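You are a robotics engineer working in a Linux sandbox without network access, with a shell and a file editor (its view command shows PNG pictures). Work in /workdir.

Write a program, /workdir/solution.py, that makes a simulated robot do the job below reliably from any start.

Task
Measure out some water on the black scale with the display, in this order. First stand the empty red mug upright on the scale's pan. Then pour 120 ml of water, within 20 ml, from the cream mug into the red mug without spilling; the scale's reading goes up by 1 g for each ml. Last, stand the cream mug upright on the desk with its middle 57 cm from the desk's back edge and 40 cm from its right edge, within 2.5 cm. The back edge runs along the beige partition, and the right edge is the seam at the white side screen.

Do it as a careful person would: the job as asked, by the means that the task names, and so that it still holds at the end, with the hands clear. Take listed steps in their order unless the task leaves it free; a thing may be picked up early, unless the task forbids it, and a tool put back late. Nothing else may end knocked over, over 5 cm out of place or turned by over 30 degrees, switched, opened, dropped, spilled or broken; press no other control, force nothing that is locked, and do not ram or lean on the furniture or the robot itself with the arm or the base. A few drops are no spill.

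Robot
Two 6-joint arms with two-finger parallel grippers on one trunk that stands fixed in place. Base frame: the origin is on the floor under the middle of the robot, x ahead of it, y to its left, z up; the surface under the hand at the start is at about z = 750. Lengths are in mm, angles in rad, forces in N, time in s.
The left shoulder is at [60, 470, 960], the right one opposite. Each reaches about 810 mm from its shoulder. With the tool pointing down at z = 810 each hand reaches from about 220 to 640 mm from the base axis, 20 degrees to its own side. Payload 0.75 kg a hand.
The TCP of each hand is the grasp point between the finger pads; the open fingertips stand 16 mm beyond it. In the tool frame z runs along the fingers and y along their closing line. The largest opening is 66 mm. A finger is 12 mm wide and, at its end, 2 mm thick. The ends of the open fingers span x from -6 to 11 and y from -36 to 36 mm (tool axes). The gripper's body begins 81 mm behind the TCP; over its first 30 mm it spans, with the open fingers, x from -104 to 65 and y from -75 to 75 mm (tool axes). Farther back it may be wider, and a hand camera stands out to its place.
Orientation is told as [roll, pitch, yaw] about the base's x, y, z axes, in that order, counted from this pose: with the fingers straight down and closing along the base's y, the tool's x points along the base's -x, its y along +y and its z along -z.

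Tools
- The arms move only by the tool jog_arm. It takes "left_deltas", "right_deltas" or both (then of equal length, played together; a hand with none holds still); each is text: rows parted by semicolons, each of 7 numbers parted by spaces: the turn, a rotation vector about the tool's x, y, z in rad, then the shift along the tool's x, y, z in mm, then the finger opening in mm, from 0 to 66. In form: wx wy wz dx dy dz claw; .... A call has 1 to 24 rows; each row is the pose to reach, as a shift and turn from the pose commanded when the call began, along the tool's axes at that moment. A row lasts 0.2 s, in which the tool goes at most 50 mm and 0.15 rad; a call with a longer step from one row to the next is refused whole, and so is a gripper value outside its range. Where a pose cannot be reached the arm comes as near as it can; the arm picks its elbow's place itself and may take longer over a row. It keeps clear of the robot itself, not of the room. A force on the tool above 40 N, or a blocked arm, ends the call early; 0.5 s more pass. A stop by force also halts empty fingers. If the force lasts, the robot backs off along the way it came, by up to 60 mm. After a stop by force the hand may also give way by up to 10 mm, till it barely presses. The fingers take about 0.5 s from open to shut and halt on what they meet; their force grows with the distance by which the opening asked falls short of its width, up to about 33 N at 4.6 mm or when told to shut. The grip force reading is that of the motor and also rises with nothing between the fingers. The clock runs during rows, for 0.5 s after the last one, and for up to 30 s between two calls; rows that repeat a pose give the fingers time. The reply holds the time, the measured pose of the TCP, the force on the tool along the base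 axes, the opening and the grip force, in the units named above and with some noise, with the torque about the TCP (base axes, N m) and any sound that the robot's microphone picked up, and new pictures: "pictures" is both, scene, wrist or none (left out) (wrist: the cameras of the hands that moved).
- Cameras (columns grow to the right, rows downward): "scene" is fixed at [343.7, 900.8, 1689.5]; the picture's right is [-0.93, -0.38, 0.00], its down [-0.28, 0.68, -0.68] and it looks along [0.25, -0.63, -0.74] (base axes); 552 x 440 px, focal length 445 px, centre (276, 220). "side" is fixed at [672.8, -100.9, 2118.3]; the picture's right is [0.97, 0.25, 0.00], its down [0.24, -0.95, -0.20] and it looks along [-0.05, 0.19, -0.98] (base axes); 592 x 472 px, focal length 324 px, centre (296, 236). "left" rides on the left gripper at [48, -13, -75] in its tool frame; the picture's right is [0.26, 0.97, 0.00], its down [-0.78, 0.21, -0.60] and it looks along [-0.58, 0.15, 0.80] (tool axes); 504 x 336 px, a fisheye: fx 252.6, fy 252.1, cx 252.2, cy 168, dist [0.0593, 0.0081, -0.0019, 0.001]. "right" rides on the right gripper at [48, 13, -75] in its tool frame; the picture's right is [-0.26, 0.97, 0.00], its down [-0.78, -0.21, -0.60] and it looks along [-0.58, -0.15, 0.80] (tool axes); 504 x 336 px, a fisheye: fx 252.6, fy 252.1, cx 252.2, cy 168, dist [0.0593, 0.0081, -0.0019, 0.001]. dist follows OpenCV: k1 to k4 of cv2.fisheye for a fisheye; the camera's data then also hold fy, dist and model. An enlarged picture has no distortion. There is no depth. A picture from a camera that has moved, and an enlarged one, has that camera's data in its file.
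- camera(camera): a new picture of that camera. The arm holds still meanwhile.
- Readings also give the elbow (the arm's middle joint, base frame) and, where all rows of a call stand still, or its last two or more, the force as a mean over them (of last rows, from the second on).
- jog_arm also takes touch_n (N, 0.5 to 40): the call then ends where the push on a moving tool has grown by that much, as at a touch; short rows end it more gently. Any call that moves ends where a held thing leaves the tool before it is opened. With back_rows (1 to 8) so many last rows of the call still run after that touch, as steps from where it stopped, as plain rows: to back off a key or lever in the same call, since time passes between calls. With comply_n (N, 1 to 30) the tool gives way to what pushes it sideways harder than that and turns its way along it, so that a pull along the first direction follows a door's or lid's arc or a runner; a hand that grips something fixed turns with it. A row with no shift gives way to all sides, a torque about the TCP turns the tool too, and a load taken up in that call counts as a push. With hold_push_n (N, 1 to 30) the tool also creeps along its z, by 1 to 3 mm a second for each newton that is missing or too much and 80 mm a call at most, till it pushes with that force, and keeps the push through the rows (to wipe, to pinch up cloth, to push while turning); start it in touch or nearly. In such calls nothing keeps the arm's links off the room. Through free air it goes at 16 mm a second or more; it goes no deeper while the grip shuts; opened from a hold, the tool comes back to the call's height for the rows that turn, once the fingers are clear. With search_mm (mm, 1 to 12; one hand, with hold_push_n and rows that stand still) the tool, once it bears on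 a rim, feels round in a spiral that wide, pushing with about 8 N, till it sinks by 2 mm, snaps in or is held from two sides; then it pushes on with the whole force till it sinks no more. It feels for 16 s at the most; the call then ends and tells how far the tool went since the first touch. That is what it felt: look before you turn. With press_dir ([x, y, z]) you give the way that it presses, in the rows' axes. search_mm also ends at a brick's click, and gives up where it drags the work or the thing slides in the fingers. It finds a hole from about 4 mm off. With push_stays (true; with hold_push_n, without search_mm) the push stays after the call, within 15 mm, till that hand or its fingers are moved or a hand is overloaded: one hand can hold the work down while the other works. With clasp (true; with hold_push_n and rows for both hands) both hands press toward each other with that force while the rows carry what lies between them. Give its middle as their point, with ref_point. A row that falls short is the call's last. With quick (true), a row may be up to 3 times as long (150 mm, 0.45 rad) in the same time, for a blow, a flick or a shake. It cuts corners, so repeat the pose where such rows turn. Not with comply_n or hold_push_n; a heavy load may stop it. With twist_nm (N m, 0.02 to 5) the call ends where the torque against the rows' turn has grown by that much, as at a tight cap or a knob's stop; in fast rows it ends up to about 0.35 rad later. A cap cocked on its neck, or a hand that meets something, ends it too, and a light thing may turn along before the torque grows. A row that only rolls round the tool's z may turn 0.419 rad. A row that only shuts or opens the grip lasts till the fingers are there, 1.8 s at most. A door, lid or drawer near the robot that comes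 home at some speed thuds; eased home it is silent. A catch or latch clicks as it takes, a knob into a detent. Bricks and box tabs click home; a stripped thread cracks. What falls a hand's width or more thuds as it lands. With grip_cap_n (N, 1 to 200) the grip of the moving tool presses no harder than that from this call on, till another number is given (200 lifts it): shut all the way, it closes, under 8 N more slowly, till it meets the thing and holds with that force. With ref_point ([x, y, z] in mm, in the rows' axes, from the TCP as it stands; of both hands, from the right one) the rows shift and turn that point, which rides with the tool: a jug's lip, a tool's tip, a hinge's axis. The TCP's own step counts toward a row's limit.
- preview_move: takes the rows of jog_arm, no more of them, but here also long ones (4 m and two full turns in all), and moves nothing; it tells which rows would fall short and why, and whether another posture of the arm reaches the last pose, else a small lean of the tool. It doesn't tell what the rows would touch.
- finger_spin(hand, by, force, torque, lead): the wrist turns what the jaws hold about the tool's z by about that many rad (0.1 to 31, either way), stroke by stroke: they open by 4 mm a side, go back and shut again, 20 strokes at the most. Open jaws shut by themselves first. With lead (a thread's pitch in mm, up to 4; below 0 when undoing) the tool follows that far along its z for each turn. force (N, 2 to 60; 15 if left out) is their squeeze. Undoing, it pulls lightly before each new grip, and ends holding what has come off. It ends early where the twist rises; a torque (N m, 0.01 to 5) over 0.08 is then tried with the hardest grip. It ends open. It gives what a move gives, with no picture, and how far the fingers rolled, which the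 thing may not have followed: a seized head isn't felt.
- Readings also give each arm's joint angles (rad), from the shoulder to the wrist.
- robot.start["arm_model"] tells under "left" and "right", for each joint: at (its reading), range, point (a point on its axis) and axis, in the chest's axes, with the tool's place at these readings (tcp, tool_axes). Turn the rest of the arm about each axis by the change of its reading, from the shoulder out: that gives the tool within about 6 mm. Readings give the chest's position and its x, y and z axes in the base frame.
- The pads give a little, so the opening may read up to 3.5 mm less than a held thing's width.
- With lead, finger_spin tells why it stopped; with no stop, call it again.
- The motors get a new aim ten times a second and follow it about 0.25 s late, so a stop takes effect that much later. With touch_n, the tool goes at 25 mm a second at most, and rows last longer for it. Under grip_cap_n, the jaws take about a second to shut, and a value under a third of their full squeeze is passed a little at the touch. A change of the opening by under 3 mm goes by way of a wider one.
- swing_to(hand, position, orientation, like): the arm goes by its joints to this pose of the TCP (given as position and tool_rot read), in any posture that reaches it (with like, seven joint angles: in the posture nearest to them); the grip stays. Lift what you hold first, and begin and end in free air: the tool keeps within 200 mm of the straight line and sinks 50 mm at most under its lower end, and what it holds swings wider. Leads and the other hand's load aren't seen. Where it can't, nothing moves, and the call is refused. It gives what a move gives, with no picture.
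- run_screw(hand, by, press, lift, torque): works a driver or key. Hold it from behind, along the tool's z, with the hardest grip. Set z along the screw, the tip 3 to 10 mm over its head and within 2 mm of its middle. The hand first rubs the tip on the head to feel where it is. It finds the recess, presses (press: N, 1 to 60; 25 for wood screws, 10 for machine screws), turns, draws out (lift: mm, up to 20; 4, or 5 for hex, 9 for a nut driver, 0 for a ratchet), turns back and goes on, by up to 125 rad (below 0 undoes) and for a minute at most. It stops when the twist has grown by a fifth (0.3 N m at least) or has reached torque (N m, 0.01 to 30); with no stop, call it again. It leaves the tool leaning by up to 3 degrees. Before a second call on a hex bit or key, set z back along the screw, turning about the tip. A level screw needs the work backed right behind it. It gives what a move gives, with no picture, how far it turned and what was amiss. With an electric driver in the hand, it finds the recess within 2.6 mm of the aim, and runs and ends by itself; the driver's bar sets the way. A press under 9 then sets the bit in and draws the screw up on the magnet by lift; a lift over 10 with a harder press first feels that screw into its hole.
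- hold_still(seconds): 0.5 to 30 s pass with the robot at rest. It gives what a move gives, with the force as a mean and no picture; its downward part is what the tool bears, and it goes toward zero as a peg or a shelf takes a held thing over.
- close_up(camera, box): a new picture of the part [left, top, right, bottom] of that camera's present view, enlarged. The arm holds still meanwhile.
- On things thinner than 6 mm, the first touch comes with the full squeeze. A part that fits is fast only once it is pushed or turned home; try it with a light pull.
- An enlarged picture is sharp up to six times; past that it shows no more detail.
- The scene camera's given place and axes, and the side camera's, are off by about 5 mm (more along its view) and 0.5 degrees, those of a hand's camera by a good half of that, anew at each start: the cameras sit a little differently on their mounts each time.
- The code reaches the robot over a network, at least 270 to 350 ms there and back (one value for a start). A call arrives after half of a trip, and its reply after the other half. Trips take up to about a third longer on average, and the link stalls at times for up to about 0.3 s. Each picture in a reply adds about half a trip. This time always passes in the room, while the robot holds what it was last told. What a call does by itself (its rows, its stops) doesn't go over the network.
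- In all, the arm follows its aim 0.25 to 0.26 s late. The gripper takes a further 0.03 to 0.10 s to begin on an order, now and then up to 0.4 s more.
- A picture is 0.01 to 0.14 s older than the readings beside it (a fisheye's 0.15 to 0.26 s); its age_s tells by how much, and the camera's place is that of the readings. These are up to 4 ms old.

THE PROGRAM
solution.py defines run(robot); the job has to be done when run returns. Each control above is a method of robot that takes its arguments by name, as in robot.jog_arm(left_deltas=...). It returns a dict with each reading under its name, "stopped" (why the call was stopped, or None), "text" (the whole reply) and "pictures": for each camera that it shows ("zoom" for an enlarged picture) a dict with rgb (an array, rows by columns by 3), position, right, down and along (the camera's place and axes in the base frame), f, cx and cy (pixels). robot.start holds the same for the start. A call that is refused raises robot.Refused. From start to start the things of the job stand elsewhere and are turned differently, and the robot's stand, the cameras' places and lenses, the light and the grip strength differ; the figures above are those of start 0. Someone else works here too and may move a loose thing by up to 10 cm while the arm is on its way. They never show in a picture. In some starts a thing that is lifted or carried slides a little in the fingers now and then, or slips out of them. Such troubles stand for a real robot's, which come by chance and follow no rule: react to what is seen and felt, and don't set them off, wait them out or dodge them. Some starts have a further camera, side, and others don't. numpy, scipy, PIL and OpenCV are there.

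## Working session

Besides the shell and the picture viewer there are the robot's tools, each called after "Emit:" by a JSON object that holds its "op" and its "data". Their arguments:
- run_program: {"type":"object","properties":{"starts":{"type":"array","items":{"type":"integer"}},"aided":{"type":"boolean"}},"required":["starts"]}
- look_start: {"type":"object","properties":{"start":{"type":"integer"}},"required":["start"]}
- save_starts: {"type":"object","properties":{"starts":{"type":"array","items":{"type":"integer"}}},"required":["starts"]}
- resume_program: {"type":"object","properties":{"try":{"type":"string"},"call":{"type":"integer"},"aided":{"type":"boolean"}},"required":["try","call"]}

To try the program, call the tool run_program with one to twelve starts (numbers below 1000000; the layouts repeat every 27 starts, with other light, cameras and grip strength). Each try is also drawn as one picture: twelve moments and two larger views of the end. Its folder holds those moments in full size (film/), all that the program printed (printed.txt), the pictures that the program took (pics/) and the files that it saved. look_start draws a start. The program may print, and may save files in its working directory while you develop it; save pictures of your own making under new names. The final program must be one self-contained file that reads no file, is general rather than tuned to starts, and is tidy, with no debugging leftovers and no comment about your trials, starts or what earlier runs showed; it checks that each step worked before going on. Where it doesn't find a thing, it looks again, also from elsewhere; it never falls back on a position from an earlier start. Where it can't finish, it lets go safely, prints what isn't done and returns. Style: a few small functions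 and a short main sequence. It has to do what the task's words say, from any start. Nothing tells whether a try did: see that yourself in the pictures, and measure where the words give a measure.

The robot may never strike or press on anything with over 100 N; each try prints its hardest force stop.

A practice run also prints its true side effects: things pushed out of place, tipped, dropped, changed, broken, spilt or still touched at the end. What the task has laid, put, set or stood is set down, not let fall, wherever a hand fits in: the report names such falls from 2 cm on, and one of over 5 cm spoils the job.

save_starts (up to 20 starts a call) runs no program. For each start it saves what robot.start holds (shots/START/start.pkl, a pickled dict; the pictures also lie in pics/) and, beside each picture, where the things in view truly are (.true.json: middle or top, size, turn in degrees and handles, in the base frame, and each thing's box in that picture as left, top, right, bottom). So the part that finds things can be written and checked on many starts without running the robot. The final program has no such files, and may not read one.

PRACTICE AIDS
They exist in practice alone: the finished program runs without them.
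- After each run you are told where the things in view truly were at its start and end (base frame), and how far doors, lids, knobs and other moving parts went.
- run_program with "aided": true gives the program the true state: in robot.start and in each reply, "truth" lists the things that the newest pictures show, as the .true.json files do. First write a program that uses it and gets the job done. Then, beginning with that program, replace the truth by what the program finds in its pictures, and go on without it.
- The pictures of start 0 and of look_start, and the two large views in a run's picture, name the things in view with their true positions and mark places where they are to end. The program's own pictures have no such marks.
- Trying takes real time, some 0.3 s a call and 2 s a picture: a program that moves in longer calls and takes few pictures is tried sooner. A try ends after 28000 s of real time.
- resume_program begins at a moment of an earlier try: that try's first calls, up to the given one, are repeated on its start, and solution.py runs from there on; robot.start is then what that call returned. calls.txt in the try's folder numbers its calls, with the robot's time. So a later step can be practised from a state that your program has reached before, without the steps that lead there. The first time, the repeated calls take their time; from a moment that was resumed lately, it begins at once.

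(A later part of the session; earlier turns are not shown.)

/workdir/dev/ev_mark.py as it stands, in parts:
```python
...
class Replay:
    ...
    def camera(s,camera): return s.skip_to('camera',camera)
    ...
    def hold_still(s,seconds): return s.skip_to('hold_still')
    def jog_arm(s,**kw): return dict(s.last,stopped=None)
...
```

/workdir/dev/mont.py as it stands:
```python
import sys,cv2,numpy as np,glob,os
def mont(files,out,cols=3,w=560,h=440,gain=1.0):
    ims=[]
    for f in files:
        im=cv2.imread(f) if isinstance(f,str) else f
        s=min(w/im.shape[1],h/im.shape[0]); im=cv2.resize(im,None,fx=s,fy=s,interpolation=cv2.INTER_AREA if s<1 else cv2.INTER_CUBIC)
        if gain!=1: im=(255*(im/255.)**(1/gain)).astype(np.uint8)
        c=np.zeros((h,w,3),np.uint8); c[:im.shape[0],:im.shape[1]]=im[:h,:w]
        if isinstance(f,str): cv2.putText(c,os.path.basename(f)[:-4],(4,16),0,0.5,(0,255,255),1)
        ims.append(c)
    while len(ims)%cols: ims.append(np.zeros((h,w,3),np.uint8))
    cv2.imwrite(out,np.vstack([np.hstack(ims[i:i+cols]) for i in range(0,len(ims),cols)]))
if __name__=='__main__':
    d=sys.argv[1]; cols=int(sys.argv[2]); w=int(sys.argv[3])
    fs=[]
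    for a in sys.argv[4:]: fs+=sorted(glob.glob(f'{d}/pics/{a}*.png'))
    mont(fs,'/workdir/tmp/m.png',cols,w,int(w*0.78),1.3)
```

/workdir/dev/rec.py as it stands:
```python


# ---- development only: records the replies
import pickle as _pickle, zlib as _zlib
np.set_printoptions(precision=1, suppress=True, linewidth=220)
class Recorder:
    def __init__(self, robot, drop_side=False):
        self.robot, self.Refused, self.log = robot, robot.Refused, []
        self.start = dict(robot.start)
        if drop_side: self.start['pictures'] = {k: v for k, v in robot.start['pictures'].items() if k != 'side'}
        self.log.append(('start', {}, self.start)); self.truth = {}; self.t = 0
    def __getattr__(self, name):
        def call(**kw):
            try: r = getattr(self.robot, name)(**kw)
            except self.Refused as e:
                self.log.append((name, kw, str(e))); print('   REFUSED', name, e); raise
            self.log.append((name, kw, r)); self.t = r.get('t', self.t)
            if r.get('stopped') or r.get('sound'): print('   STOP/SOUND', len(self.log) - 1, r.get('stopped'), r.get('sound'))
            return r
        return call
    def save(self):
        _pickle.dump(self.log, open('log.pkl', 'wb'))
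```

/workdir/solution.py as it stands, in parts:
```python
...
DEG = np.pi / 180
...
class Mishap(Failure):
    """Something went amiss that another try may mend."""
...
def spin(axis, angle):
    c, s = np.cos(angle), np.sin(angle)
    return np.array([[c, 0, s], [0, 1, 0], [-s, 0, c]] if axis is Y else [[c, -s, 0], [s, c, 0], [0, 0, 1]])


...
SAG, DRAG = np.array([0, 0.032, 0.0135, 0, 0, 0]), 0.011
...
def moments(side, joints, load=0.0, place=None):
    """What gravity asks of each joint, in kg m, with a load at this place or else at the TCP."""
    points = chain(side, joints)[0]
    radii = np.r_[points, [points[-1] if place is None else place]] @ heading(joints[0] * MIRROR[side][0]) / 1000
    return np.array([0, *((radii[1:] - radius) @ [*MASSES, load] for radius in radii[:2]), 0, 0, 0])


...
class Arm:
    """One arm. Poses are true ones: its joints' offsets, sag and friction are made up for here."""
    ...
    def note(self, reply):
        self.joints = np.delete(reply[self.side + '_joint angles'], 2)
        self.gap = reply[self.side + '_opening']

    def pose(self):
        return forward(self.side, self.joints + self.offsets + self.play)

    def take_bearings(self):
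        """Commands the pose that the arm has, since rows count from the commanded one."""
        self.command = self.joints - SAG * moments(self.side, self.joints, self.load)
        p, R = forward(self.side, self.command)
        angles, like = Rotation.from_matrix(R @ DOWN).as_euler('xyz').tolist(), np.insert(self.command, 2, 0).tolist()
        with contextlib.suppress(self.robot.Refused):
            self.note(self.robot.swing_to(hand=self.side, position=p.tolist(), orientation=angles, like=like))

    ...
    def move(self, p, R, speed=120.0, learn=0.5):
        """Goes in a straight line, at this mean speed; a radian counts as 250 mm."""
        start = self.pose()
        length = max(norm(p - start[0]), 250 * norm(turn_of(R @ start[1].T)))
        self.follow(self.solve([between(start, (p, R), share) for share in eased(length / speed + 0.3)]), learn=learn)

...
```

```bash
cd /workdir/dev; cat > drop.py <<'E'
import sys,re,glob,json,cv2,os
from mont import mont
ims=[]
for run in sys.argv[1:]:
    d=f'/workdir/runs/{run}/'; C=[l.split() for l in open(d+'calls.txt')]
    i=next(k for k,c in enumerate(C) if k>5 and c[3]=='swing_to')
    print(run,' '.join(f'{c[0]}:{c[1]}:{c[3][:4]}' for c in C[i-22:i+3]))
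    n=sum(c[3] in('camera','close_up') for c in C[:i]); P=[p for p in sorted(glob.glob(d+'pics/*.png')) if not os.path.basename(p).startswith('000')]
    print([os.path.basename(p) for p in P[n-7:n+3]])
    ims+=P[n-6:n+2]
mont(ims,'/workdir/tmp/m.png',4,400,290,1.3)
E
python drop.py 049_start1055 049_start1080
```

```text
049_start1055 151:268.1:jog_ 152:269.5:jog_ 153:272.5:jog_ 154:272.9:clos 155:273.4:clos 156:274.9:hold 157:275.2:came 158:278.5:jog_ 159:278.8:clos 160:279.3:clos 161:280.8:hold 162:281.1:came 163:284.0:jog_ 164:286.4:jog_ 165:288.2:jog_ 166:290.7:jog_ 167:291.0:clos 168:291.5:clos 169:293.0:hold 170:293.4:came 171:296.3:jog_ 172:300.0:jog_ 173:301.0:swin 174:302.6:jog_ 175:304.5:jog_
['184_left.png', '187_zoom.png', '188_zoom.png', '190_left.png', '195_zoom.png', '196_zoom.png', '198_left.png', '210_zoom.png', '211_zoom.png', '214_zoom.png']
049_start1080 155:270.8:jog_ 156:276.4:jog_ 157:277.5:jog_ 158:280.7:jog_ 159:281.1:clos 160:281.7:clos 161:283.2:hold 162:283.6:came 163:286.9:jog_ 164:287.3:clos 165:287.9:clos 166:289.4:hold 167:289.8:came 168:292.7:jog_ 169:295.3:jog_ 170:297.2:jog_ 171:299.7:jog_ 172:300.1:clos 173:300.7:clos 174:302.2:hold 175:302.6:came 176:306.5:jog_ 177:307.6:swin 178:309.2:jog_ 179:311.5:jog_
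['191_left.png', '194_zoom.png', '195_zoom.png', '197_left.png', '202_zoom.png', '203_zoom.png', '206_left.png', '216_zoom.png', '217_zoom.png', '220_zoom.png']
```

View /workdir/tmp/m.png

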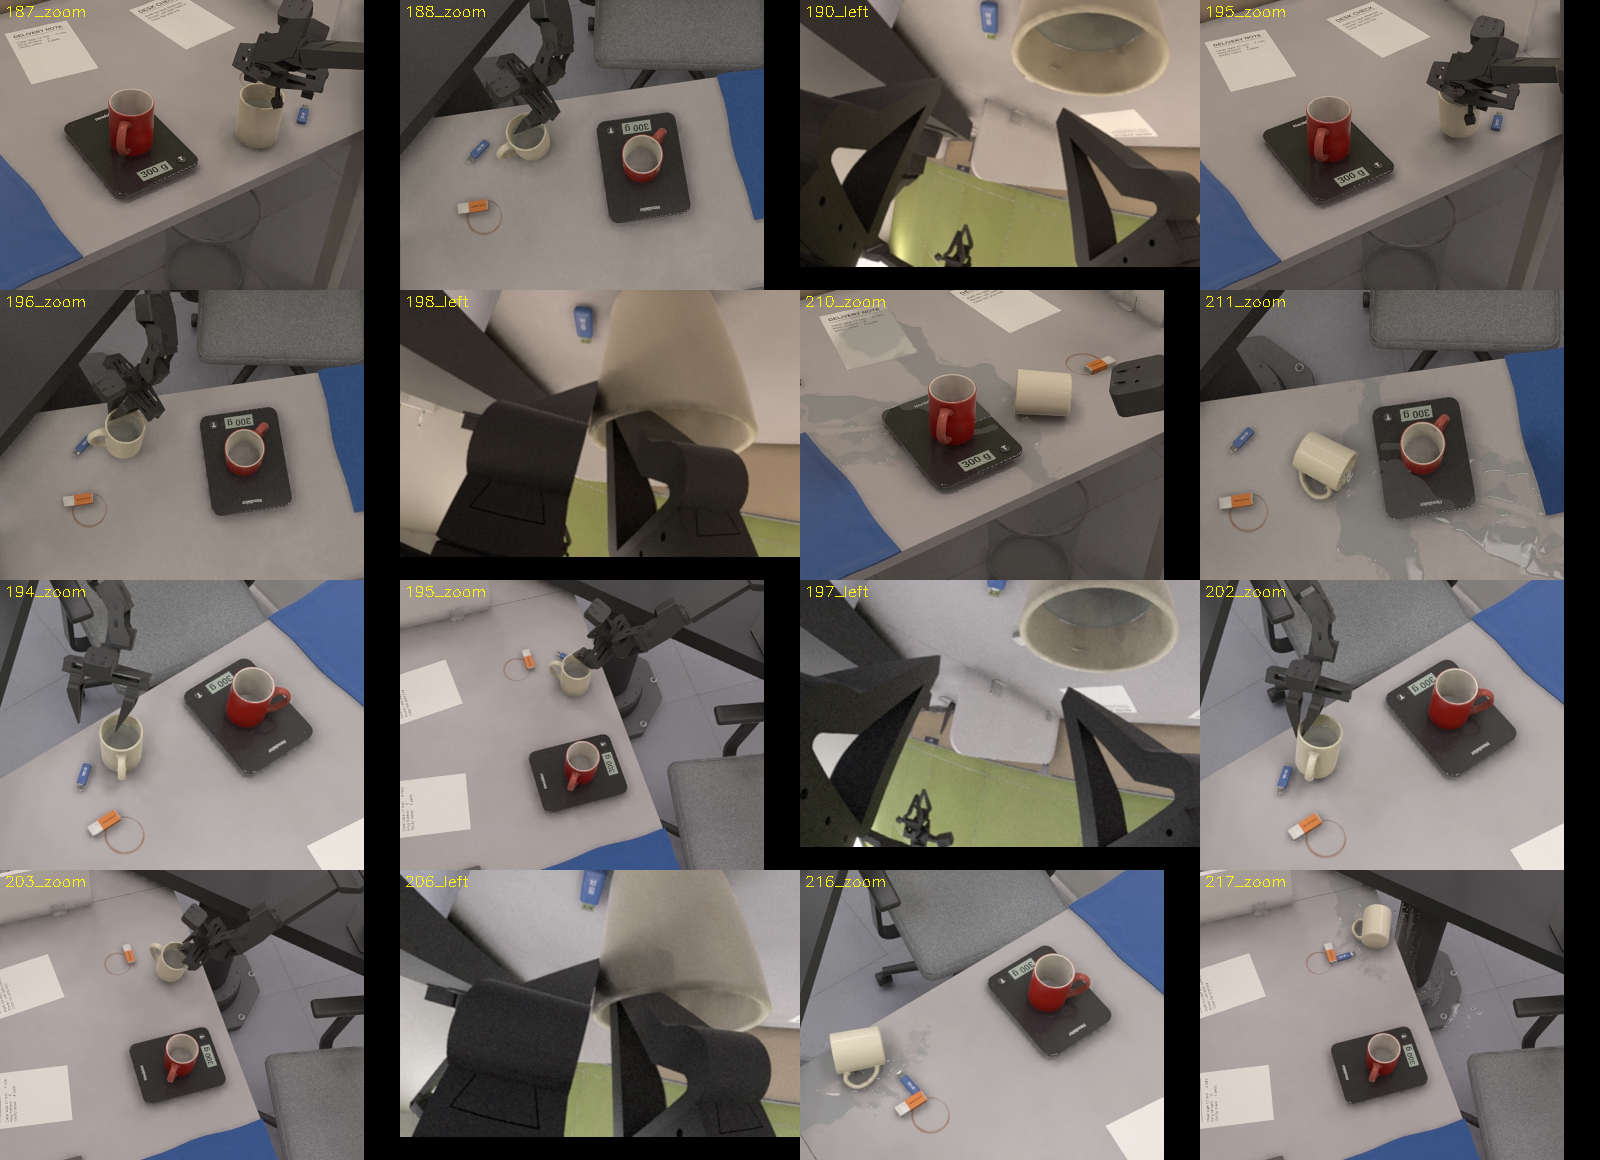

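```bash
cd /workdir; cat > dev/exp_slip.py <<'E'

np.set_printoptions(precision=1, suppress=True, linewidth=200)
def _mug(r, near):
    ms = [t for t in (r.get('truth') or []) if t['name'] == 'mug' and t['centre'][0] < 560]
    return [(m['centre'], 'tilt', m['tilt'], 'yaw', m['yaw']) for m in ms]
def run(robot):
    arm = Arm.__new__(Arm); arm.robot, arm.side = robot, 'left'
    arm.offsets, arm.play, arm.bias = np.zeros((3, 6)); arm.opening, arm.load = 0.0, 0.55
    arm.note(robot.hold_still(seconds=0.5)); arm.command = arm.joints - SAG * moments('left', arm.joints, arm.load)
    def play(text):
        r = robot.jog_arm(left_deltas=text, pictures='scene', **EXTRA); arm.note(r)
        print(f"t {r['t']:.1f} rows {text.count(';') + 1}", arm.pose()[0], 'gap', arm.gap, 'grip', r['left_grip_force'], _mug(r, 0), r['stopped'] and r['stopped'][:60], r.get('sound') or '')
        if r['stopped']: raise Mishap('stop')
    arm.play_rows = play
    arm.take_bearings(); p, R = arm.pose()
    print('start', p, _mug(robot.camera(camera='scene'), 0))
    try:
        for (shift, spun, speed) in LEGS:
            arm.move(p + shift, spin(Z, spun * DEG) @ R, speed=speed)
    except Mishap: pass
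    robot.hold_still(seconds=1.0); print('end', _mug(robot.camera(camera='scene'), 0))
EXTRA = {}
E
cat > dev/mk.sh <<'E'
#!/bin/sh
cd /workdir; cat src/[a-g]_*.py dev/exp_slip.py > solution.py; for x in "$@"; do echo "$x" >> solution.py; done
E
chmod +x dev/mk.sh; dev/mk.sh "LEGS=[([0,0,7],0,90),([113,57,7],65,90),([113,57,50],65,80)]"
```

```text
(no output)
```

Emit:
{"op": "resume_program", "data": {"try": "049_start1055", "call": 170, "aided": true}}

```text
start 1055: the program ran to its end; ended at 305 s after 7 calls; force stops 0; side effects: none; picture: runs/050_start1055/film.png
truly, at the start (base frame, mm): mug middle [382.0, 31.0, 797.0], turned 73.0 degrees; post scale pan top [612.0, 53.0, 768.0], turned -135.0 degrees; mug middle [513.0, -187.0, 797.0], turned -135.0 degrees; spare desk top [757.0, -35.0, 750.0], turned -135.0 degrees; usb stick middle [297.0, -113.0, 754.0], turned -95.0 degrees; eraser middle [366.0, -210.0, 756.0], turned -135.0 degrees; post scale tare button middle [499.0, 88.0, 769.0], slid to -0.0 (shut 0.0, open 2.0)
truly, at the end (base frame, mm): mug middle [595.0, 84.0, 815.0], turned 89.0 degrees; post scale pan top [612.0, 53.0, 768.0], turned -135.0 degrees; mug middle [390.0, -22.0, 797.0], turned -159.0 degrees; spare desk top [757.0, -35.0, 750.0], turned -135.0 degrees; post scale tare button middle [499.0, 88.0, 769.0], slid to -0.0 (shut 0.0, open 2.0); usb stick middle [297.0, -113.0, 754.0], turned -95.0 degrees; post scale middle [599.0, 66.0, 759.0], turned -135.0 degrees; eraser middle [366.0, -210.0, 756.0], turned -135.0 degrees; front left aerial middle [379.0, -656.0, 799.0], turned to 63.7 degrees (shut 0.0, open 75.0); router power plug middle [298.0, -689.0, 777.0], turned -144.0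 degrees; sticky note middle [287.0, -760.0, 814.0], turned -133.0 degrees; left aerial middle [382.0, -755.0, 835.0], turned to -11.8 degrees (shut 0.0, open -75.0); network plug middle [216.0, -740.0, 779.0], turned -144.0 degrees; front right aerial middle [158.0, -789.0, 820.0], turned to -16.2 degrees (shut 0.0, open -75.0); wi-fi button middle [238.0, -796.0, 814.0], slid to -0.0 (shut 0.0, open 2.0); rear left aerial middle [414.0, -777.0, 824.0], turned to -0.4 degrees (shut 0.0, open 75.0)
truly, parts that move: post scale tare button slides from 0 (shut) to 2 (open) mm: -0 at the start, -0 to -0 on the way, -0 at the end; front left aerial turns from 0 (shut) to 75 (open) degrees: 63.7 at the start, 63.7 to 63.7 on the way, 63.7 at the end; router power button slides from 0 (shut) to 2 (open) mm: -0 at the start, -0 to -0 on the way, -0 at the end; left aerial turns from 0 (shut) to -75 (open) degrees: -11.8 at the start, -11.8 to -11.8 on the way, -11.8 at the end; wi-fi button slides from 0 (shut) to 2 (open) mm: -0 at the start, -0 to -0 on the way, -0 at the end; front right aerial turns from 0 (shut) to -75 (open) degrees: -16.2 at the start, -16.2 to -16.2 on the way, -16.2 at the end; rear left aerial turns from 0 (shut) to 75 (open) degrees: -0.4 at the start, -0.4 to -0.4 on the way, -0.4 at the end; pairing button slides from 0 (shut) to 2 (open) mm: -0 at the start, -0 to -0 on the way, -0 at the end
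start [348.5 -30.8 869.4] [([363.0, -60.0, 827.0], 'tilt', 13, 'yaw', -129.0)]
t 298.2 rows 5 [348.1 -29.8 873. ] gap 5.8 grip 32.4 [([363.0, -59.0, 830.0], 'tilt', 13, 'yaw', -129.0)] None 
t 302.0 rows 21 [435.4  10.  886.8] gap 0.0 grip 26.1 [([390.0, -22.0, 797.0], 'tilt', 0, 'yaw', -159.0)] stopped in row 14 (left hand): the held thing left the tool; 
end [([390.0, -22.0, 797.0], 'tilt', 0, 'yaw', -159.0)]
```

```bash
cd /workdir; ls; ls src old; cat build.sh; cat dev/mk.sh; cat dev/exp_slip.py
```

```text
build.sh
dev
held
old
pics
runs
shots
solution.py
src
start0
tmp
old:
solution_dev_017.py
src1
src10
src11
src12
src13
src14
src15
src16
src17
src18
src19
src2
src3
src4
src5
src6
src7
src8
src9

src:
a_head.py
b_vision.py
c_arm.py
d_sight.py
e_plan.py
f_job.py
g_main.py
#!/bin/sh
cd /workdir
if [ "$1" = final ]; then cat src/[a-g]_*.py > solution.py
else cat src/[a-g]_*.py dev/rec.py dev/trace.py > solution.py; for x in "$@"; do echo "$x" >> solution.py; done; fi
python -c "import ast;ast.parse(open('/workdir/solution.py').read())"
#!/bin/sh
cd /workdir; cat src/[a-g]_*.py dev/exp_slip.py > solution.py; for x in "$@"; do echo "$x" >> solution.py; done

np.set_printoptions(precision=1, suppress=True, linewidth=200)
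def _mug(r, near):
    ms = [t for t in (r.get('truth') or []) if t['name'] == 'mug' and t['centre'][0] < 560]
    return [(m['centre'], 'tilt', m['tilt'], 'yaw', m['yaw']) for m in ms]
def run(robot):
    arm = Arm.__new__(Arm); arm.robot, arm.side = robot, 'left'
    arm.offsets, arm.play, arm.bias = np.zeros((3, 6)); arm.opening, arm.load = 0.0, 0.55
    arm.note(robot.hold_still(seconds=0.5)); arm.command = arm.joints - SAG * moments('left', arm.joints, arm.load)
    def play(text):
        r = robot.jog_arm(left_deltas=text, pictures='scene', **EXTRA); arm.note(r)
        print(f"t {r['t']:.1f} rows {text.count(';') + 1}", arm.pose()[0], 'gap', arm.gap, 'grip', r['left_grip_force'], _mug(r, 0), r['stopped'] and r['stopped'][:60], r.get('sound') or '')
        if r['stopped']: raise Mishap('stop')
    arm.play_rows = play
    arm.take_bearings(); p, R = arm.pose()
    print('start', p, _mug(robot.camera(camera='scene'), 0))
    try:
        for (shift, spun, speed) in LEGS:
            arm.move(p + shift, spin(Z, spun * DEG) @ R, speed=speed)
    except Mishap: pass
    robot.hold_still(seconds=1.0); print('end', _mug(robot.camera(camera='scene'), 0))
EXTRA = {}
```

```bash
cd /workdir; cat src/a_head.py src/c_arm.py
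```

```text
"""Stand the red mug on the scale, pour 120 ml into it from the cream mug, and set the cream mug down at its mark.

Lengths are in mm, angles in rad, and places are in the robot's base frame.
"""
import collections
import contextlib
import copy
import itertools

import cv2
import numpy as np
from scipy.ndimage import gaussian_filter1d, maximum_filter, uniform_filter1d
from scipy.spatial.distance import cdist
from scipy.spatial.transform import Rotation

AMOUNT, AMOUNT_SLACK = 120, 20
FROM_BACK, FROM_RIGHT, MARK_SLACK = 570.0, 400.0, 25.0
DESK_Z, SCALE_Z = 750.0, 768.0
MUG_R, MUG_H, WALL_R, HANDLE_R = 39.0, 95.0, 37.0, 77.0
EMPTY_MASS, FULL_MASS, POURED_MASS = 0.3, 0.55, 0.43
SCALE_HALF, DISPLAY_HALF = np.array([110.0, 85.0]), np.array([12.0, 30.0])
PAN_AT, DISPLAY_AT = np.array([18.0, 0.0, 0.0]), np.array([-86.5, 0.0, 0.0])
SCREEN_LENGTH, SCREEN_H = 505.0, 200.0
PLATFORM_X, PLATFORM_Z = 165.0, 835.0
WORKSPACE, HANDOVER = np.array([[480, 100, DESK_Z], [380, 0, DESK_Z]])
X, Y, Z = np.eye(3)
DOWN = np.diag([-1.0, 1.0, -1.0])
CUBE = np.array(list(itertools.product((-1.0, 1.0), repeat=3)))
DEG = np.pi / 180


class Failure(Exception):
    """The job cannot be finished."""


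class Mishap(Failure):
    """Something went amiss that another try may mend."""


# ---------------------------------------------------------------- geometry

def norm(v):
    return np.linalg.norm(v, axis=-1)


def unit(v):
    return v / (norm(v)[..., None] + 1e-12)


def turn(vector):
    return Rotation.from_rotvec(vector).as_matrix()


def turn_of(matrix):
    return Rotation.from_matrix(matrix).as_rotvec()


def spin(axis, angle):
    c, s = np.cos(angle), np.sin(angle)
    return np.array([[c, 0, s], [0, 1, 0], [-s, 0, c]] if axis is Y else [[c, -s, 0], [s, c, 0], [0, 0, 1]])


def compose(pose, local):
    return pose[0] + pose[1] @ local[0], pose[1] @ local[1]


def between(start, end, share):
    return start[0] + share * (end[0] - start[0]), turn(share * turn_of(end[1] @ start[1].T)) @ start[1]


def heading(angle):
    return np.stack([np.cos(angle), np.sin(angle), np.zeros_like(angle, float)], -1)


def azimuth(v):
    return np.arctan2(v[..., 1], v[..., 0])


def righted(R):
    return spin(Z, azimuth(R[:, 0] + np.cross(R[:, 1], Z)))


def wrap(angle):
    return (angle + np.pi) % (2 * np.pi) - np.pi


def grid(*axes):
    return np.stack(np.meshgrid(*axes, indexing='ij'), -1).astype(float)



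# ---------------------------------------------------------------- the arms

MIRROR = {'left': np.array([-1, 1, 1, -1, 1, -1]), 'right': np.ones(6)}
SHOULDER = {'left': np.array([60.0, 470.0, 960.0]), 'right': np.array([60.0, -470.0, 960.0])}
UPPER_ARM, KINK, FOREARM, WRIST = 305.9, 0.1965, 300.0, 199.8
LOWEST = np.array([-3.05, -1.81, 0.03, -3.05, -1.83, -3.05])
HIGHEST = np.array([3.05, 1.22, 3.10, 3.05, 2.19, 3.05])
MASSES, EASY_MOMENT, SURE_MOMENT = np.array([0.8, 1.0, 0.45]), 1.19, 1.28
SAG, DRAG = np.array([0, 0.032, 0.0135, 0, 0, 0]), 0.011
FRICTION = np.array([0.003, 0.010, 0.003, 0.0045, 0.004, 0.004])
ROW_TIME, WIDE, CLEAR_Z = 0.2, 66.0, 1020.0


def chain(side, joints):
    """The shoulder, elbow, wrist and TCP, and the tool's axes, at these joint angles."""
    q = joints * MIRROR[side]
    upper_arm, forearm = (spin(Z, q[0]) @ spin(Y, q[1] + bend) for bend in (KINK, q[2]))
    R = forearm @ spin(Z, q[3]) @ spin(Y, q[4]) @ spin(Z, q[5])
    links = [SHOULDER[side], UPPER_ARM * upper_arm[:, 2], FOREARM * forearm[:, 2], WRIST * R[:, 2]]
    return np.cumsum(links, axis=0), R


def forward(side, joints):
    points, R = chain(side, joints)
    return points[-1], R


def inverse(side, p, R):
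    """The joint angles for a tool pose, elbow up and wrist bent down; None if it is out of reach."""
    wrist = p - WRIST * R[:, 2] - SHOULDER[side]
    cosine = (wrist @ wrist - UPPER_ARM ** 2 - FOREARM ** 2) / (2 * UPPER_ARM * FOREARM)
    if abs(cosine) > 1:
        return None
    bend, waist = np.arccos(cosine), azimuth(wrist)
    slope = np.arctan2(norm(wrist[:2]), wrist[2]) - np.arctan2(FOREARM * np.sin(bend), UPPER_ARM + FOREARM * cosine)
    M = (spin(Z, waist) @ spin(Y, slope + bend)).T @ R
    hand = azimuth(M[:, 2]), np.arccos(M[2, 2]), np.arctan2(M[2, 1], -M[2, 0])
    return MIRROR[side] * [waist, slope - KINK, bend + KINK, *hand]


def joint_path(side, poses, stride):
    """The joint angles for a row of tool poses; None if one is out of reach or a joint would jump between two."""
    path = [inverse(side, *pose) for pose in poses]
    if any(joints is None for joints in path) or np.abs(np.diff(path, axis=0)).max() > stride:
        return None
    return path


def moments(side, joints, load=0.0, place=None):
    """What gravity asks of each joint, in kg m, with a load at this place or else at the TCP."""
    points = chain(side, joints)[0]
    radii = np.r_[points, [points[-1] if place is None else place]] @ heading(joints[0] * MIRROR[side][0]) / 1000
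    return np.array([0, *((radii[1:] - radius) @ [*MASSES, load] for radius in radii[:2]), 0, 0, 0])


def tool(facing, lean=0.0):
    """Tool axes with the camera looking towards this azimuth and the fingers leaning that way from straight down."""
    return spin(Z, facing) @ spin(Y, -lean) @ DOWN


def resting_pose(side, eye):
    """Where an idle hand waits: ahead of its shoulder, or turned inwards if it would hide the desk from this eye."""
    hiding = norm(np.cross(unit(WORKSPACE - eye), SHOULDER[side] + [190, 0, 290] - eye)) < 130
    facing = -1.3 * np.sign(SHOULDER[side][1]) * hiding
    return SHOULDER[side] + 190 * heading(facing) + 140 * Z, tool(facing)


def eased(seconds):
    count = max(1, int(np.ceil(seconds / ROW_TIME)))
    return (1 - np.cos(np.pi * np.arange(1, count + 1) / count)) / 2


def strain(side, p, R, load=0.0, place=None):
    """How awkward and heavy a tool pose is: 0 if easy, infinite if beyond the joints or near a dead point."""
    joints = inverse(side, p, R)
    if joints is None:
        return np.inf
    margins = np.r_[np.minimum(joints - LOWEST, HIGHEST - joints) - 0.15, joints[2] - 0.85, joints[4] - 0.25]
    heavy = (max(moments(side, joints, load, place)[1] - EASY_MOMENT, 0) / 0.06) ** 2
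    return np.inf if margins.min() < 0 else np.clip(1 - margins / 0.5, 0, 1) ** 2 @ [1, 1, 1, 1, 1, 1, 5, 1] + heavy


class Arm:
    """One arm. Poses are true ones: its joints' offsets, sag and friction are made up for here."""

    def __init__(self, robot, side):
        self.robot, self.side = robot, side
        self.offsets, self.play, self.bias = np.zeros((3, 6))
        self.opening, self.load = WIDE, 0.0
        self.rest = resting_pose(side, robot.start['pictures']['scene']['position'])
        self.note(robot.start)
        self.take_bearings()

    def note(self, reply):
        self.joints = np.delete(reply[self.side + '_joint angles'], 2)
        self.gap = reply[self.side + '_opening']

    def pose(self):
        return forward(self.side, self.joints + self.offsets + self.play)

    def take_bearings(self):
        """Commands the pose that the arm has, since rows count from the commanded one."""
        self.command = self.joints - SAG * moments(self.side, self.joints, self.load)
        p, R = forward(self.side, self.command)
        angles, like = Rotation.from_matrix(R @ DOWN).as_euler('xyz').tolist(), np.insert(self.command, 2, 0).tolist()
        with contextlib.suppress(self.robot.Refused):
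            self.note(self.robot.swing_to(hand=self.side, position=p.tolist(), orientation=angles, like=like))

    def jog(self, commands):
        """Plays joint commands as rows."""
        poses = [forward(self.side, self.command)]
        for command in commands:
            start, end = poses[-1], forward(self.side, command)
            count = int(max(norm(end[0] - start[0]) / 49, norm(turn_of(end[1] @ start[1].T)) / 0.148)) + 1
            poses += [between(start, end, k / count) for k in range(1, count + 1)]
        for first in range(0, len(poses) - 1, 24):
            p0, R0 = poses[first]
            rows = [[*turn_of(R0.T @ R), *(R0.T @ (p - p0)), self.opening] for p, R in poses[first + 1:first + 25]]
            self.play_rows('; '.join(' '.join(f'{value:.5f}' for value in row) for row in rows))
        self.command = commands[-1]

    def play_rows(self, text):
        try:
            reply = self.robot.jog_arm(**{self.side + '_deltas': text})
            self.note(reply)
            trouble = reply['stopped']
        except self.robot.Refused as refusal:
            trouble = str(refusal)
        if trouble:
            self.take_bearings()
            raise Mishap(f'the {self.side} arm did not get there ({trouble})')

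    def follow(self, path, rest=2, learn=0.5):
        """Goes along true joint angles, one set a row, leading each joint by its friction and easing off at the end."""
        path = np.array(path) - self.offsets - self.play
        lead, commands = np.zeros(6), []
        for joints, step in zip(path, np.diff([self.joints, *path], axis=0)):
            lead, weight = np.clip(lead + step / 0.003, -1, 1), moments(self.side, joints, self.load)
            still = joints - SAG * weight - self.bias
            commands.append(still + lead * (FRICTION + DRAG * np.abs(weight)))
        self.jog(commands + [commands[-1]] * rest + [still])
        self.bias = self.bias + learn * np.clip(self.joints - path[-1], -0.03, 0.03) * np.abs(lead)

    def solve(self, poses):
        path = joint_path(self.side, [self.pose(), *poses], 1.5)
        if path is None:
            raise Mishap(f'the {self.side} hand cannot reach {poses[-1][0].round()}')
        return path[1:]

    def move(self, p, R, speed=120.0, learn=0.5):
        """Goes in a straight line, at this mean speed; a radian counts as 250 mm."""
        start = self.pose()
        length = max(norm(p - start[0]), 250 * norm(turn_of(R @ start[1].T)))
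        self.follow(self.solve([between(start, (p, R), share) for share in eased(length / speed + 0.3)]), learn=learn)

    def settle(self, p, R, speed=120.0):
        """Goes to a pose and corrects what the arm falls short of it."""
        for _ in range(3):
            self.move(p, R, speed)
            now = self.pose()
            if norm(now[0] - p) < 3 and norm(turn_of(now[1] @ R.T)) < 0.02:
                return

    def overloaded(self, pose, load):
        """Whether the shoulder may be too weak to rise from this pose with this load."""
        joints = inverse(self.side, *pose)
        return joints is None or moments(self.side, joints, load)[1] > SURE_MOMENT

    def spared(self, poses):
        """These poses, shifted a little inwards, or as far outwards as it takes for the shoulder not to rise."""
        shifted = [self.pose()]
        for p, R in poses:
            joints = inverse(self.side, *shifted[-1])
            elbow = chain(self.side, self.joints if joints is None else joints)[0][1] - SHOULDER[self.side]
            wrist = p - WRIST * R[:, 2] - SHOULDER[self.side]
            shift = norm(elbow[:2]) + np.sqrt(max(FOREARM ** 2 - (wrist[2] - elbow[2]) ** 2, 0)) - norm(wrist[:2])
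            shifted.append((p + np.clip(shift, -7, 28) * heading(azimuth(wrist)), R))
        return shifted[1:]

    def swing(self, angle):
        """Turns the hand about the vertical through its wrist."""
        p, R = self.pose()
        turns = [spin(Z, angle * share) @ R for share in eased(abs(angle) / 0.25)]
        self.follow(self.solve([(p + WRIST * (S - R)[:, 2], S) for S in turns]), learn=0)

    def raised(self, p, R, height):
        """A pose lifted to this height, or as near to it as the arm reaches with ease."""
        poses = [(p + rise * Z, R) for rise in np.arange(height - p[2], 0, -10)]
        return next((pose for pose in poses if strain(self.side, *pose) < np.inf), (p, R))

    def travel(self, p, R):
        """Takes the empty hand to a pose by its joints, by way of a height that clears all things."""
        if self.pose()[0][2] < CLEAR_Z - 20:
            self.move(*self.raised(*self.pose(), CLEAR_Z), speed=150)
        self.play[:] = 0
        start, end = self.joints + self.offsets, inverse(self.side, *self.raised(p, R, CLEAR_Z))
        seconds = np.max(np.abs(end - start) / [0.35, 0.35, 0.4, 0.6, 0.5, 0.5]) + 0.5
        self.follow([start + (end - start) * share for share in eased(seconds)])
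        if norm(self.pose()[0] - p) > 15:
            self.move(p, R)

    def park(self):
        if norm(self.pose()[0] - self.rest[0]) > 40:
            self.opening = WIDE
            self.travel(*self.rest)

    def grip(self, opening):
        self.opening = opening
        self.jog([self.command] * 4)

    def vantages(self, target, facing, distance, height):
        """Easy poses from which the hand's camera sees a point, with costs: the less, the nearer to what is asked."""
        found = []
        for swing, back in itertools.product(np.arange(-180, 180, 10) * DEG, range(75, 700, 25)):
            p = (target - back * heading(facing + swing)) * [1, 1, 0] + height * Z
            R = tool(facing + swing, np.arctan2(back, height - target[2]) - 14 * DEG)
            cost = strain(self.side, p, R) + abs(swing) / 0.4 + abs(back - distance) / 100
            if cost < np.inf and p[0] > PLATFORM_X + 30:
                found.append((cost, (p, R)))
        return sorted(found, key=lambda entry: entry[0])
```

```bash
cd /workdir; cat src/e_plan.py
```

```text
# ---------------------------------------------------------------- planning

RELAY_COST = 9.0
Hold = collections.namedtuple('Hold', 'arm pose settled lean side')
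ANGLES = np.arange(36) * 10 * DEG
SUMS = (np.arange(36)[:, None] + np.arange(36)) % 36
BITE, ABOVE, LIFT, LEAST_LIFT, FINGERTIP = 22.0, 60.0, 37.0, 25.0, 16.0
HAND_SLICES = ((FINGERTIP, (-6, 6), 21, 2), (-15, (-10, 12), 34, 2), (-48, (-15, 18), 47, 3),
               (-81, (-104, 65), 75, 6), (-140, (-104, 75), 75, 6), (-200, (-60, 60), 60, 4))
HAND = np.concatenate([grid(np.linspace(*span, count), np.linspace(-half, half, count), [z]).reshape(-1, 3)
                       for z, span, half, count in HAND_SLICES])
SHELL = np.concatenate([MUG_R * heading(ANGLES[::2]) + height * Z for height in (0, 32, 64, MUG_H)]
                       + [[(55, 0, 25), (72, 0, 45), (HANDLE_R, 0, 66), (62, 0, 88)]])


def pinch(lean, side, bite=BITE):
    """The pose of a tool that pinches a mug's rim on the mug's x, which is on the tool's left (side 1) or right."""
    return np.array([WALL_R, -side * (4 + 6 * np.tan(lean)), MUG_H - bite]), tool(-side * np.pi / 2, lean)


def hold_of(arm, lean, side):
    """A way to hold a mug, with the pose that it settles to once lifted, as the wall wedges leaning fingers out."""
    return Hold(arm, pinch(lean, side), pinch(0.82 * lean, side, BITE - 16 * lean ** 2), lean, side)


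def carrying_height(hold):
    """As high as the fingertips reach into a mug: it clears things if it slides, and hardly falls if it slips out."""
    return np.clip(MUG_H - (hold[0] + FINGERTIP * hold[1][:, 2])[2], LEAST_LIFT, LIFT)


def back_of(hold):
    """The azimuth of a held mug's back; the lip that it pours over is opposite, and lies towards the wrist."""
    grip = azimuth(hold[0])
    return grip + 0.7 * np.arcsin(hold[1][:, 2] @ heading(grip + np.pi / 2))


def pouring_hold(hold):
    """The pose of the tool that holds a mug, in the mug's axes turned to have x towards its back."""
    return compose((np.zeros(3), spin(Z, -back_of(hold))), hold)


def tilted(red, back, degrees, reach=0, gap=14):
    """The pose of a mug that pours, its x towards this azimuth, with its lip so far beyond the red mug's middle."""
    tilt = degrees * DEG
    R = spin(Z, back) @ spin(Y, -tilt)
    rise = gap + max(min((MUG_R + reach) / np.tan(tilt), MUG_H * np.cos(tilt)), 0)
    return red - reach * heading(back) + (MUG_H + rise) * Z - R @ [-MUG_R, 0, MUG_H], R


def beside(red, back, arm):
    """The upright pose from which the pouring mug begins to tilt; near enough to the shoulder to be raised there."""
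    offset = (2 * MUG_R + 26) * heading(back)
    inwards = (SHOULDER[arm.side] - red - offset) * [1, 1, 0]
    drawn = offset + np.clip(norm(inwards) - 545, 0, 130) * unit(inwards)
    return red + max(norm(drawn), norm(offset)) * unit(drawn) + 70 * Z, spin(Z, back)


def crowding(gap):
    return np.inf if gap < 4 else max(2 - gap / 15, 0) ** 2


def apart_from_handle(angle, least):
    """The cost of a direction that lies this far from a handle's."""
    spare = np.abs(wrap(angle)) - least * DEG
    return np.where(spare < 0, np.inf, np.clip(1 - spare / 0.5, 0, 1))


def relative(costs):
    return costs - costs.min() if costs.min() < np.inf else np.zeros_like(costs)


class Planner:
    """Rates ways to handle a mug. Its tables run over holds and over the angle from the handle round to the grip."""

    def __init__(self, sight):
        self.sight, self.bare = sight, False
        self.holds = [hold_of(arm, lean, side) for arm in sight.arms.values()
                      for lean in DEG * np.array([0, 15, 30, 38, 45]) for side in (1, -1)]
        self.free_lip = np.array([apart_from_handle(ANGLES + back_of(hold.settled) + np.pi, 60) for hold in self.holds])

    def room(self, points, mug):
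        """The least gap between points and the furniture or the standing mugs other than this one."""
        desk = (points - self.sight.desk.p) @ self.sight.desk.R
        gaps = [np.maximum(points[:, 0] - PLATFORM_X, points[:, 2] - PLATFORM_Z),
                np.max([np.abs(desk[:, 1]) - 25, -SCREEN_LENGTH - 10 - desk[:, 0], desk[:, 2] - SCREEN_H], axis=0)]
        for other in (self.sight.red, self.sight.cream):
            if other is not mug and not other.holder:
                x, y, z = ((points - other.p) @ other.R).T
                flat = np.minimum(np.hypot(x, y) - MUG_R, np.hypot(x - x.clip(0, HANDLE_R - 7), y) - 7)
                gaps.append(np.maximum(flat, z - MUG_H))
        return np.min(gaps)

    def cost(self, arm, hold, load, poses, ignored):
        """How awkward and how tight it is to hold a mug in these poses."""
        tools = [compose(pose, hold) for pose in poses]
        total = np.inf if joint_path(arm.side, tools, 1.6) is None else 0
        for pose, (p, R) in zip(poses, tools):
            total += strain(arm.side, p, R, load, pose[0] + pose[1][:, 2] * MUG_H / 2)
            if total == np.inf:
                return total
            twist = wrap(azimuth(R[:, 1]) - np.pi / 2 - azimuth(p - SHOULDER[arm.side]))
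            total += twist ** 4 / 3 + crowding(self.room(p + HAND @ R.T, ignored))
        return total / len(poses)

    def standing(self, mug, arm, hold, foot, lifting):
        """Costs of lifting a mug at this place or of lowering it there, by the azimuth of the hold's x."""
        load, rises = (0.8 * mug.mass, (0, ABOVE)) if lifting else (0.5 * mug.mass, (0, LIFT))
        return np.array([self.cost(arm, hold, load, [(foot + rise * Z, spin(Z, angle)) for rise in rises], mug)
                         for angle in ANGLES])

    def handle_room(self, mug, foot):
        """Costs of a mug's standing at this place, by its handle's azimuth."""
        return np.array([crowding(self.room(foot + SHELL @ spin(Z, handle).T, mug)) for handle in ANGLES])

    def stance(self, mug, foot, wish):
        """The best axes for a held mug to come down with: upright, or a little askew if the arm reaches only so."""
        for skew in turn(np.outer([0, 5, 10], unit(np.cross(mug.hold[1][:, 2], Z))) * DEG):
            hold = compose((np.zeros(3), skew), mug.hold)
            costs = self.standing(mug, mug.holder, hold, foot, False) + self.handle_room(mug, foot) + wish
            if costs.min() < np.inf:
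                return spin(Z, ANGLES[np.argmin(costs)]) @ skew
        raise Mishap(f'the {mug.holder.side} hand cannot set the {mug.name} down at {foot.round()}')

    def pouring(self, arm, hold, red):
        """Costs of pouring into a mug at this place, by the azimuth of the cream mug's back."""
        def poses(back):
            tilts = [tilted(red, back, degrees) for degrees in (34, 50, 67, 85)]
            return [beside(red, back, arm), between(beside(red, back, arm), tilts[0], 0.5), *tilts]

        def detour(back):
            way = np.linspace(self.sight.cream.p, beside(red, back, arm)[0], 12) - red
            return 1 - np.cos(back - azimuth(way[0])) + 3 * (norm(way[1:, :2]).min() < 2 * MUG_R)

        return np.array([self.cost(arm, pouring_hold(hold), POURED_MASS, poses(back), self.sight.red) + detour(back)
                         for back in ANGLES])

    def stands(self, mug, foot, lifting):
        """The table for a mug that is lifted at this place or lowered there, by its handle's azimuth as well."""
        table = np.array([self.standing(mug, hold.arm, hold.pose if lifting else hold.settled, foot, lifting)
                          + 6 * lifting * hold.lean ** 4 for hold in self.holds])
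        behind = np.array([wrap(-hold.side * ANGLES) for hold in self.holds])
        spare = np.where(behind > 0, behind - 0.6 * np.array([[hold.lean] for hold in self.holds]), -behind) - 45 * DEG
        return table[:, SUMS] + np.where(spare < 0, np.inf, np.clip(1 - spare / 0.4, 0, 1))[:, :, None]

    def picking(self, mug):
        return self.stands(mug, mug.p, True)[:, :, round(azimuth(mug.R[:, 0]) / ANGLES[1]) % 36]

    def putting(self, mug, foot, wish=0):
        return (self.stands(mug, foot, False) + self.handle_room(mug, foot) + wish).min(2)

    def serving(self, red):
        """Costs of pouring and of setting the mug aside afterwards, by hold and by the azimuth of the back."""
        aside = self.putting(self.sight.cream, self.sight.mark()).min(1).clip(0, RELAY_COST)
        return np.array([self.pouring(hold.arm, hold.settled, red) for hold in self.holds]) + aside[:, None]

    def free_spots(self, views):
        """Places that these or earlier views show as plain, bare desk, well away from the scale and the mark."""
        desk, scale = self.sight.desk, self.sight.scale
        spots = desk.at(grid(np.arange(-660, -300, 30), np.arange(100, 800, 30), [0]).reshape(-1, 3))
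        discs = spots[:, None] + np.concatenate([radius * heading(ANGLES) for radius in range(8, 57, 8)])
        for view in views:
            light, *tints = (view.read(channel, discs) for channel in (LIGHT, YELLOW, RED))
            self.bare |= (light.min(1) > 0.55) & (np.ptp(light, axis=1) < 0.3) & (np.abs(tints).max((0, 2)) < 0.09)
        return spots[self.bare & ~scale.covers(discs).any(1) & (norm(spots - self.sight.mark()) > 70)]

    def route(self, mug, end):
        """A low way for a held mug to this pose, as the mug's poses: round what is in the way, else over it."""
        def fares(way):
            """How much worse the way gets than its ends: in room, in the elbow's stretch and in the shoulder's load."""
            poses = [between(a, b, share) for a, b in zip([start, *way], way) for share in np.linspace(0, 1, 8)]
            tools = [compose(pose, mug.hold) for pose in poses]
            path = joint_path(mug.holder.side, tools, 2.0)
            if path is None:
                return -np.inf
            gaps = [self.room(np.r_[p + SHELL @ R.T, q + HAND @ S.T], mug) for (p, R), (q, S) in zip(poses, tools)]
            loads = [moments(mug.holder.side, joints, mug.mass)[1] for joints in path]
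            margins = np.c_[gaps, np.array(path)[:, 2], np.negative(loads)].clip(max=[18, 0.95, -SURE_MOMENT])
            return (margins.min(0) - margins[[0, -1]].min(0)) @ [1, 50, 50]

        mug.ride()
        start, across = (mug.p, mug.R), np.cross(Z, unit((end[0] - mug.p) * [1, 1, 0]))
        middle, ways = between(start, end, 0.5), []
        for least, swerve in itertools.product((DESK_Z + LIFT, SCALE_Z + MUG_H + 22), (0, 40, -40, 80, -80, 130, -130)):
            stops = [start, *[(middle[0] + swerve * across, middle[1])] * (swerve != 0), end]
            track = np.concatenate([np.linspace(a[0], b[0], 8) for a, b in zip(stops, stops[1:])])
            height = max(least, carrying_height(mug.hold) + max(self.sight.scale.ground(p) for p in track))
            ways.append([(np.r_[p[:2], height], R) for p, R in stops] + [end])
        return max(ways, key=lambda way: min(fares(way), -2))

    def hovering(self, mug, hold, grip):
        """A pose above a grip, drawn back so that the hand's camera sees the whole mug."""
        p, R = compose((mug.p + ABOVE * Z, spin(Z, grip)), hold.pose)
        backs = np.outer(np.linspace(30 + ABOVE * np.tan(hold.lean), 0, 4), heading(grip + hold.side * np.pi / 2))
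        return p + next((back for back in backs if strain(hold.arm.side, p + back, R) < np.inf), 0), R

    def waiting(self, back):
        """Where the held cream mug is while the other hand comes to watch: low, and as near as the arm bears it."""
        cream, hold = self.sight.cream, pouring_hold(self.sight.cream.hold)
        p, R = beside(self.sight.red.p, back, cream.holder)
        lows = np.linspace(p + self.sight.scale.way_off(p), cream.p, 6) * [1, 1, 0] + (DESK_Z + LIFT) * Z
        return next((low for low in lows if not cream.holder.overloaded(compose((low, R), hold), cream.mass)), p), R

    def outlooks(self, arm, back):
        """Poses from which the free hand sees the display and both mugs, clear of the pouring; the best first."""
        sight, display, red = self.sight, self.sight.scale.at(DISPLAY_AT), self.sight.red.p
        poses = [beside(red, back, sight.cream.holder), *(tilted(red, back, degrees) for degrees in (40, 60, 85)),
                 self.waiting(back)]
        tools = [compose(pose, pouring_hold(sight.cream.hold)) for pose in poses]
        swept = [np.r_[p + SHELL @ R.T, q + HAND @ S.T] for (p, R), (q, S) in zip(poses, tools)]
        target, found = (display + sight.red.at(Z * MUG_H)) / 2, []
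        for height in (950, 1030, 1110):
            for cost, (p, R) in arm.vantages(target, azimuth(target - SHOULDER[arm.side]), 200, height):
                hand = p + HAND @ R.T
                if cdist(hand, np.concatenate(swept)).min() > 90 and self.room(hand, None) > 60:
                    line = np.linspace(display, p + R @ [48, 0, -75], 30)
                    hidden = self.room(line, None) < 25 or cdist(line, swept[1]).min() < 35
                    found.append((cost + 6 * hidden, (p, R)))
        return sorted(found, key=lambda entry: entry[0])
```

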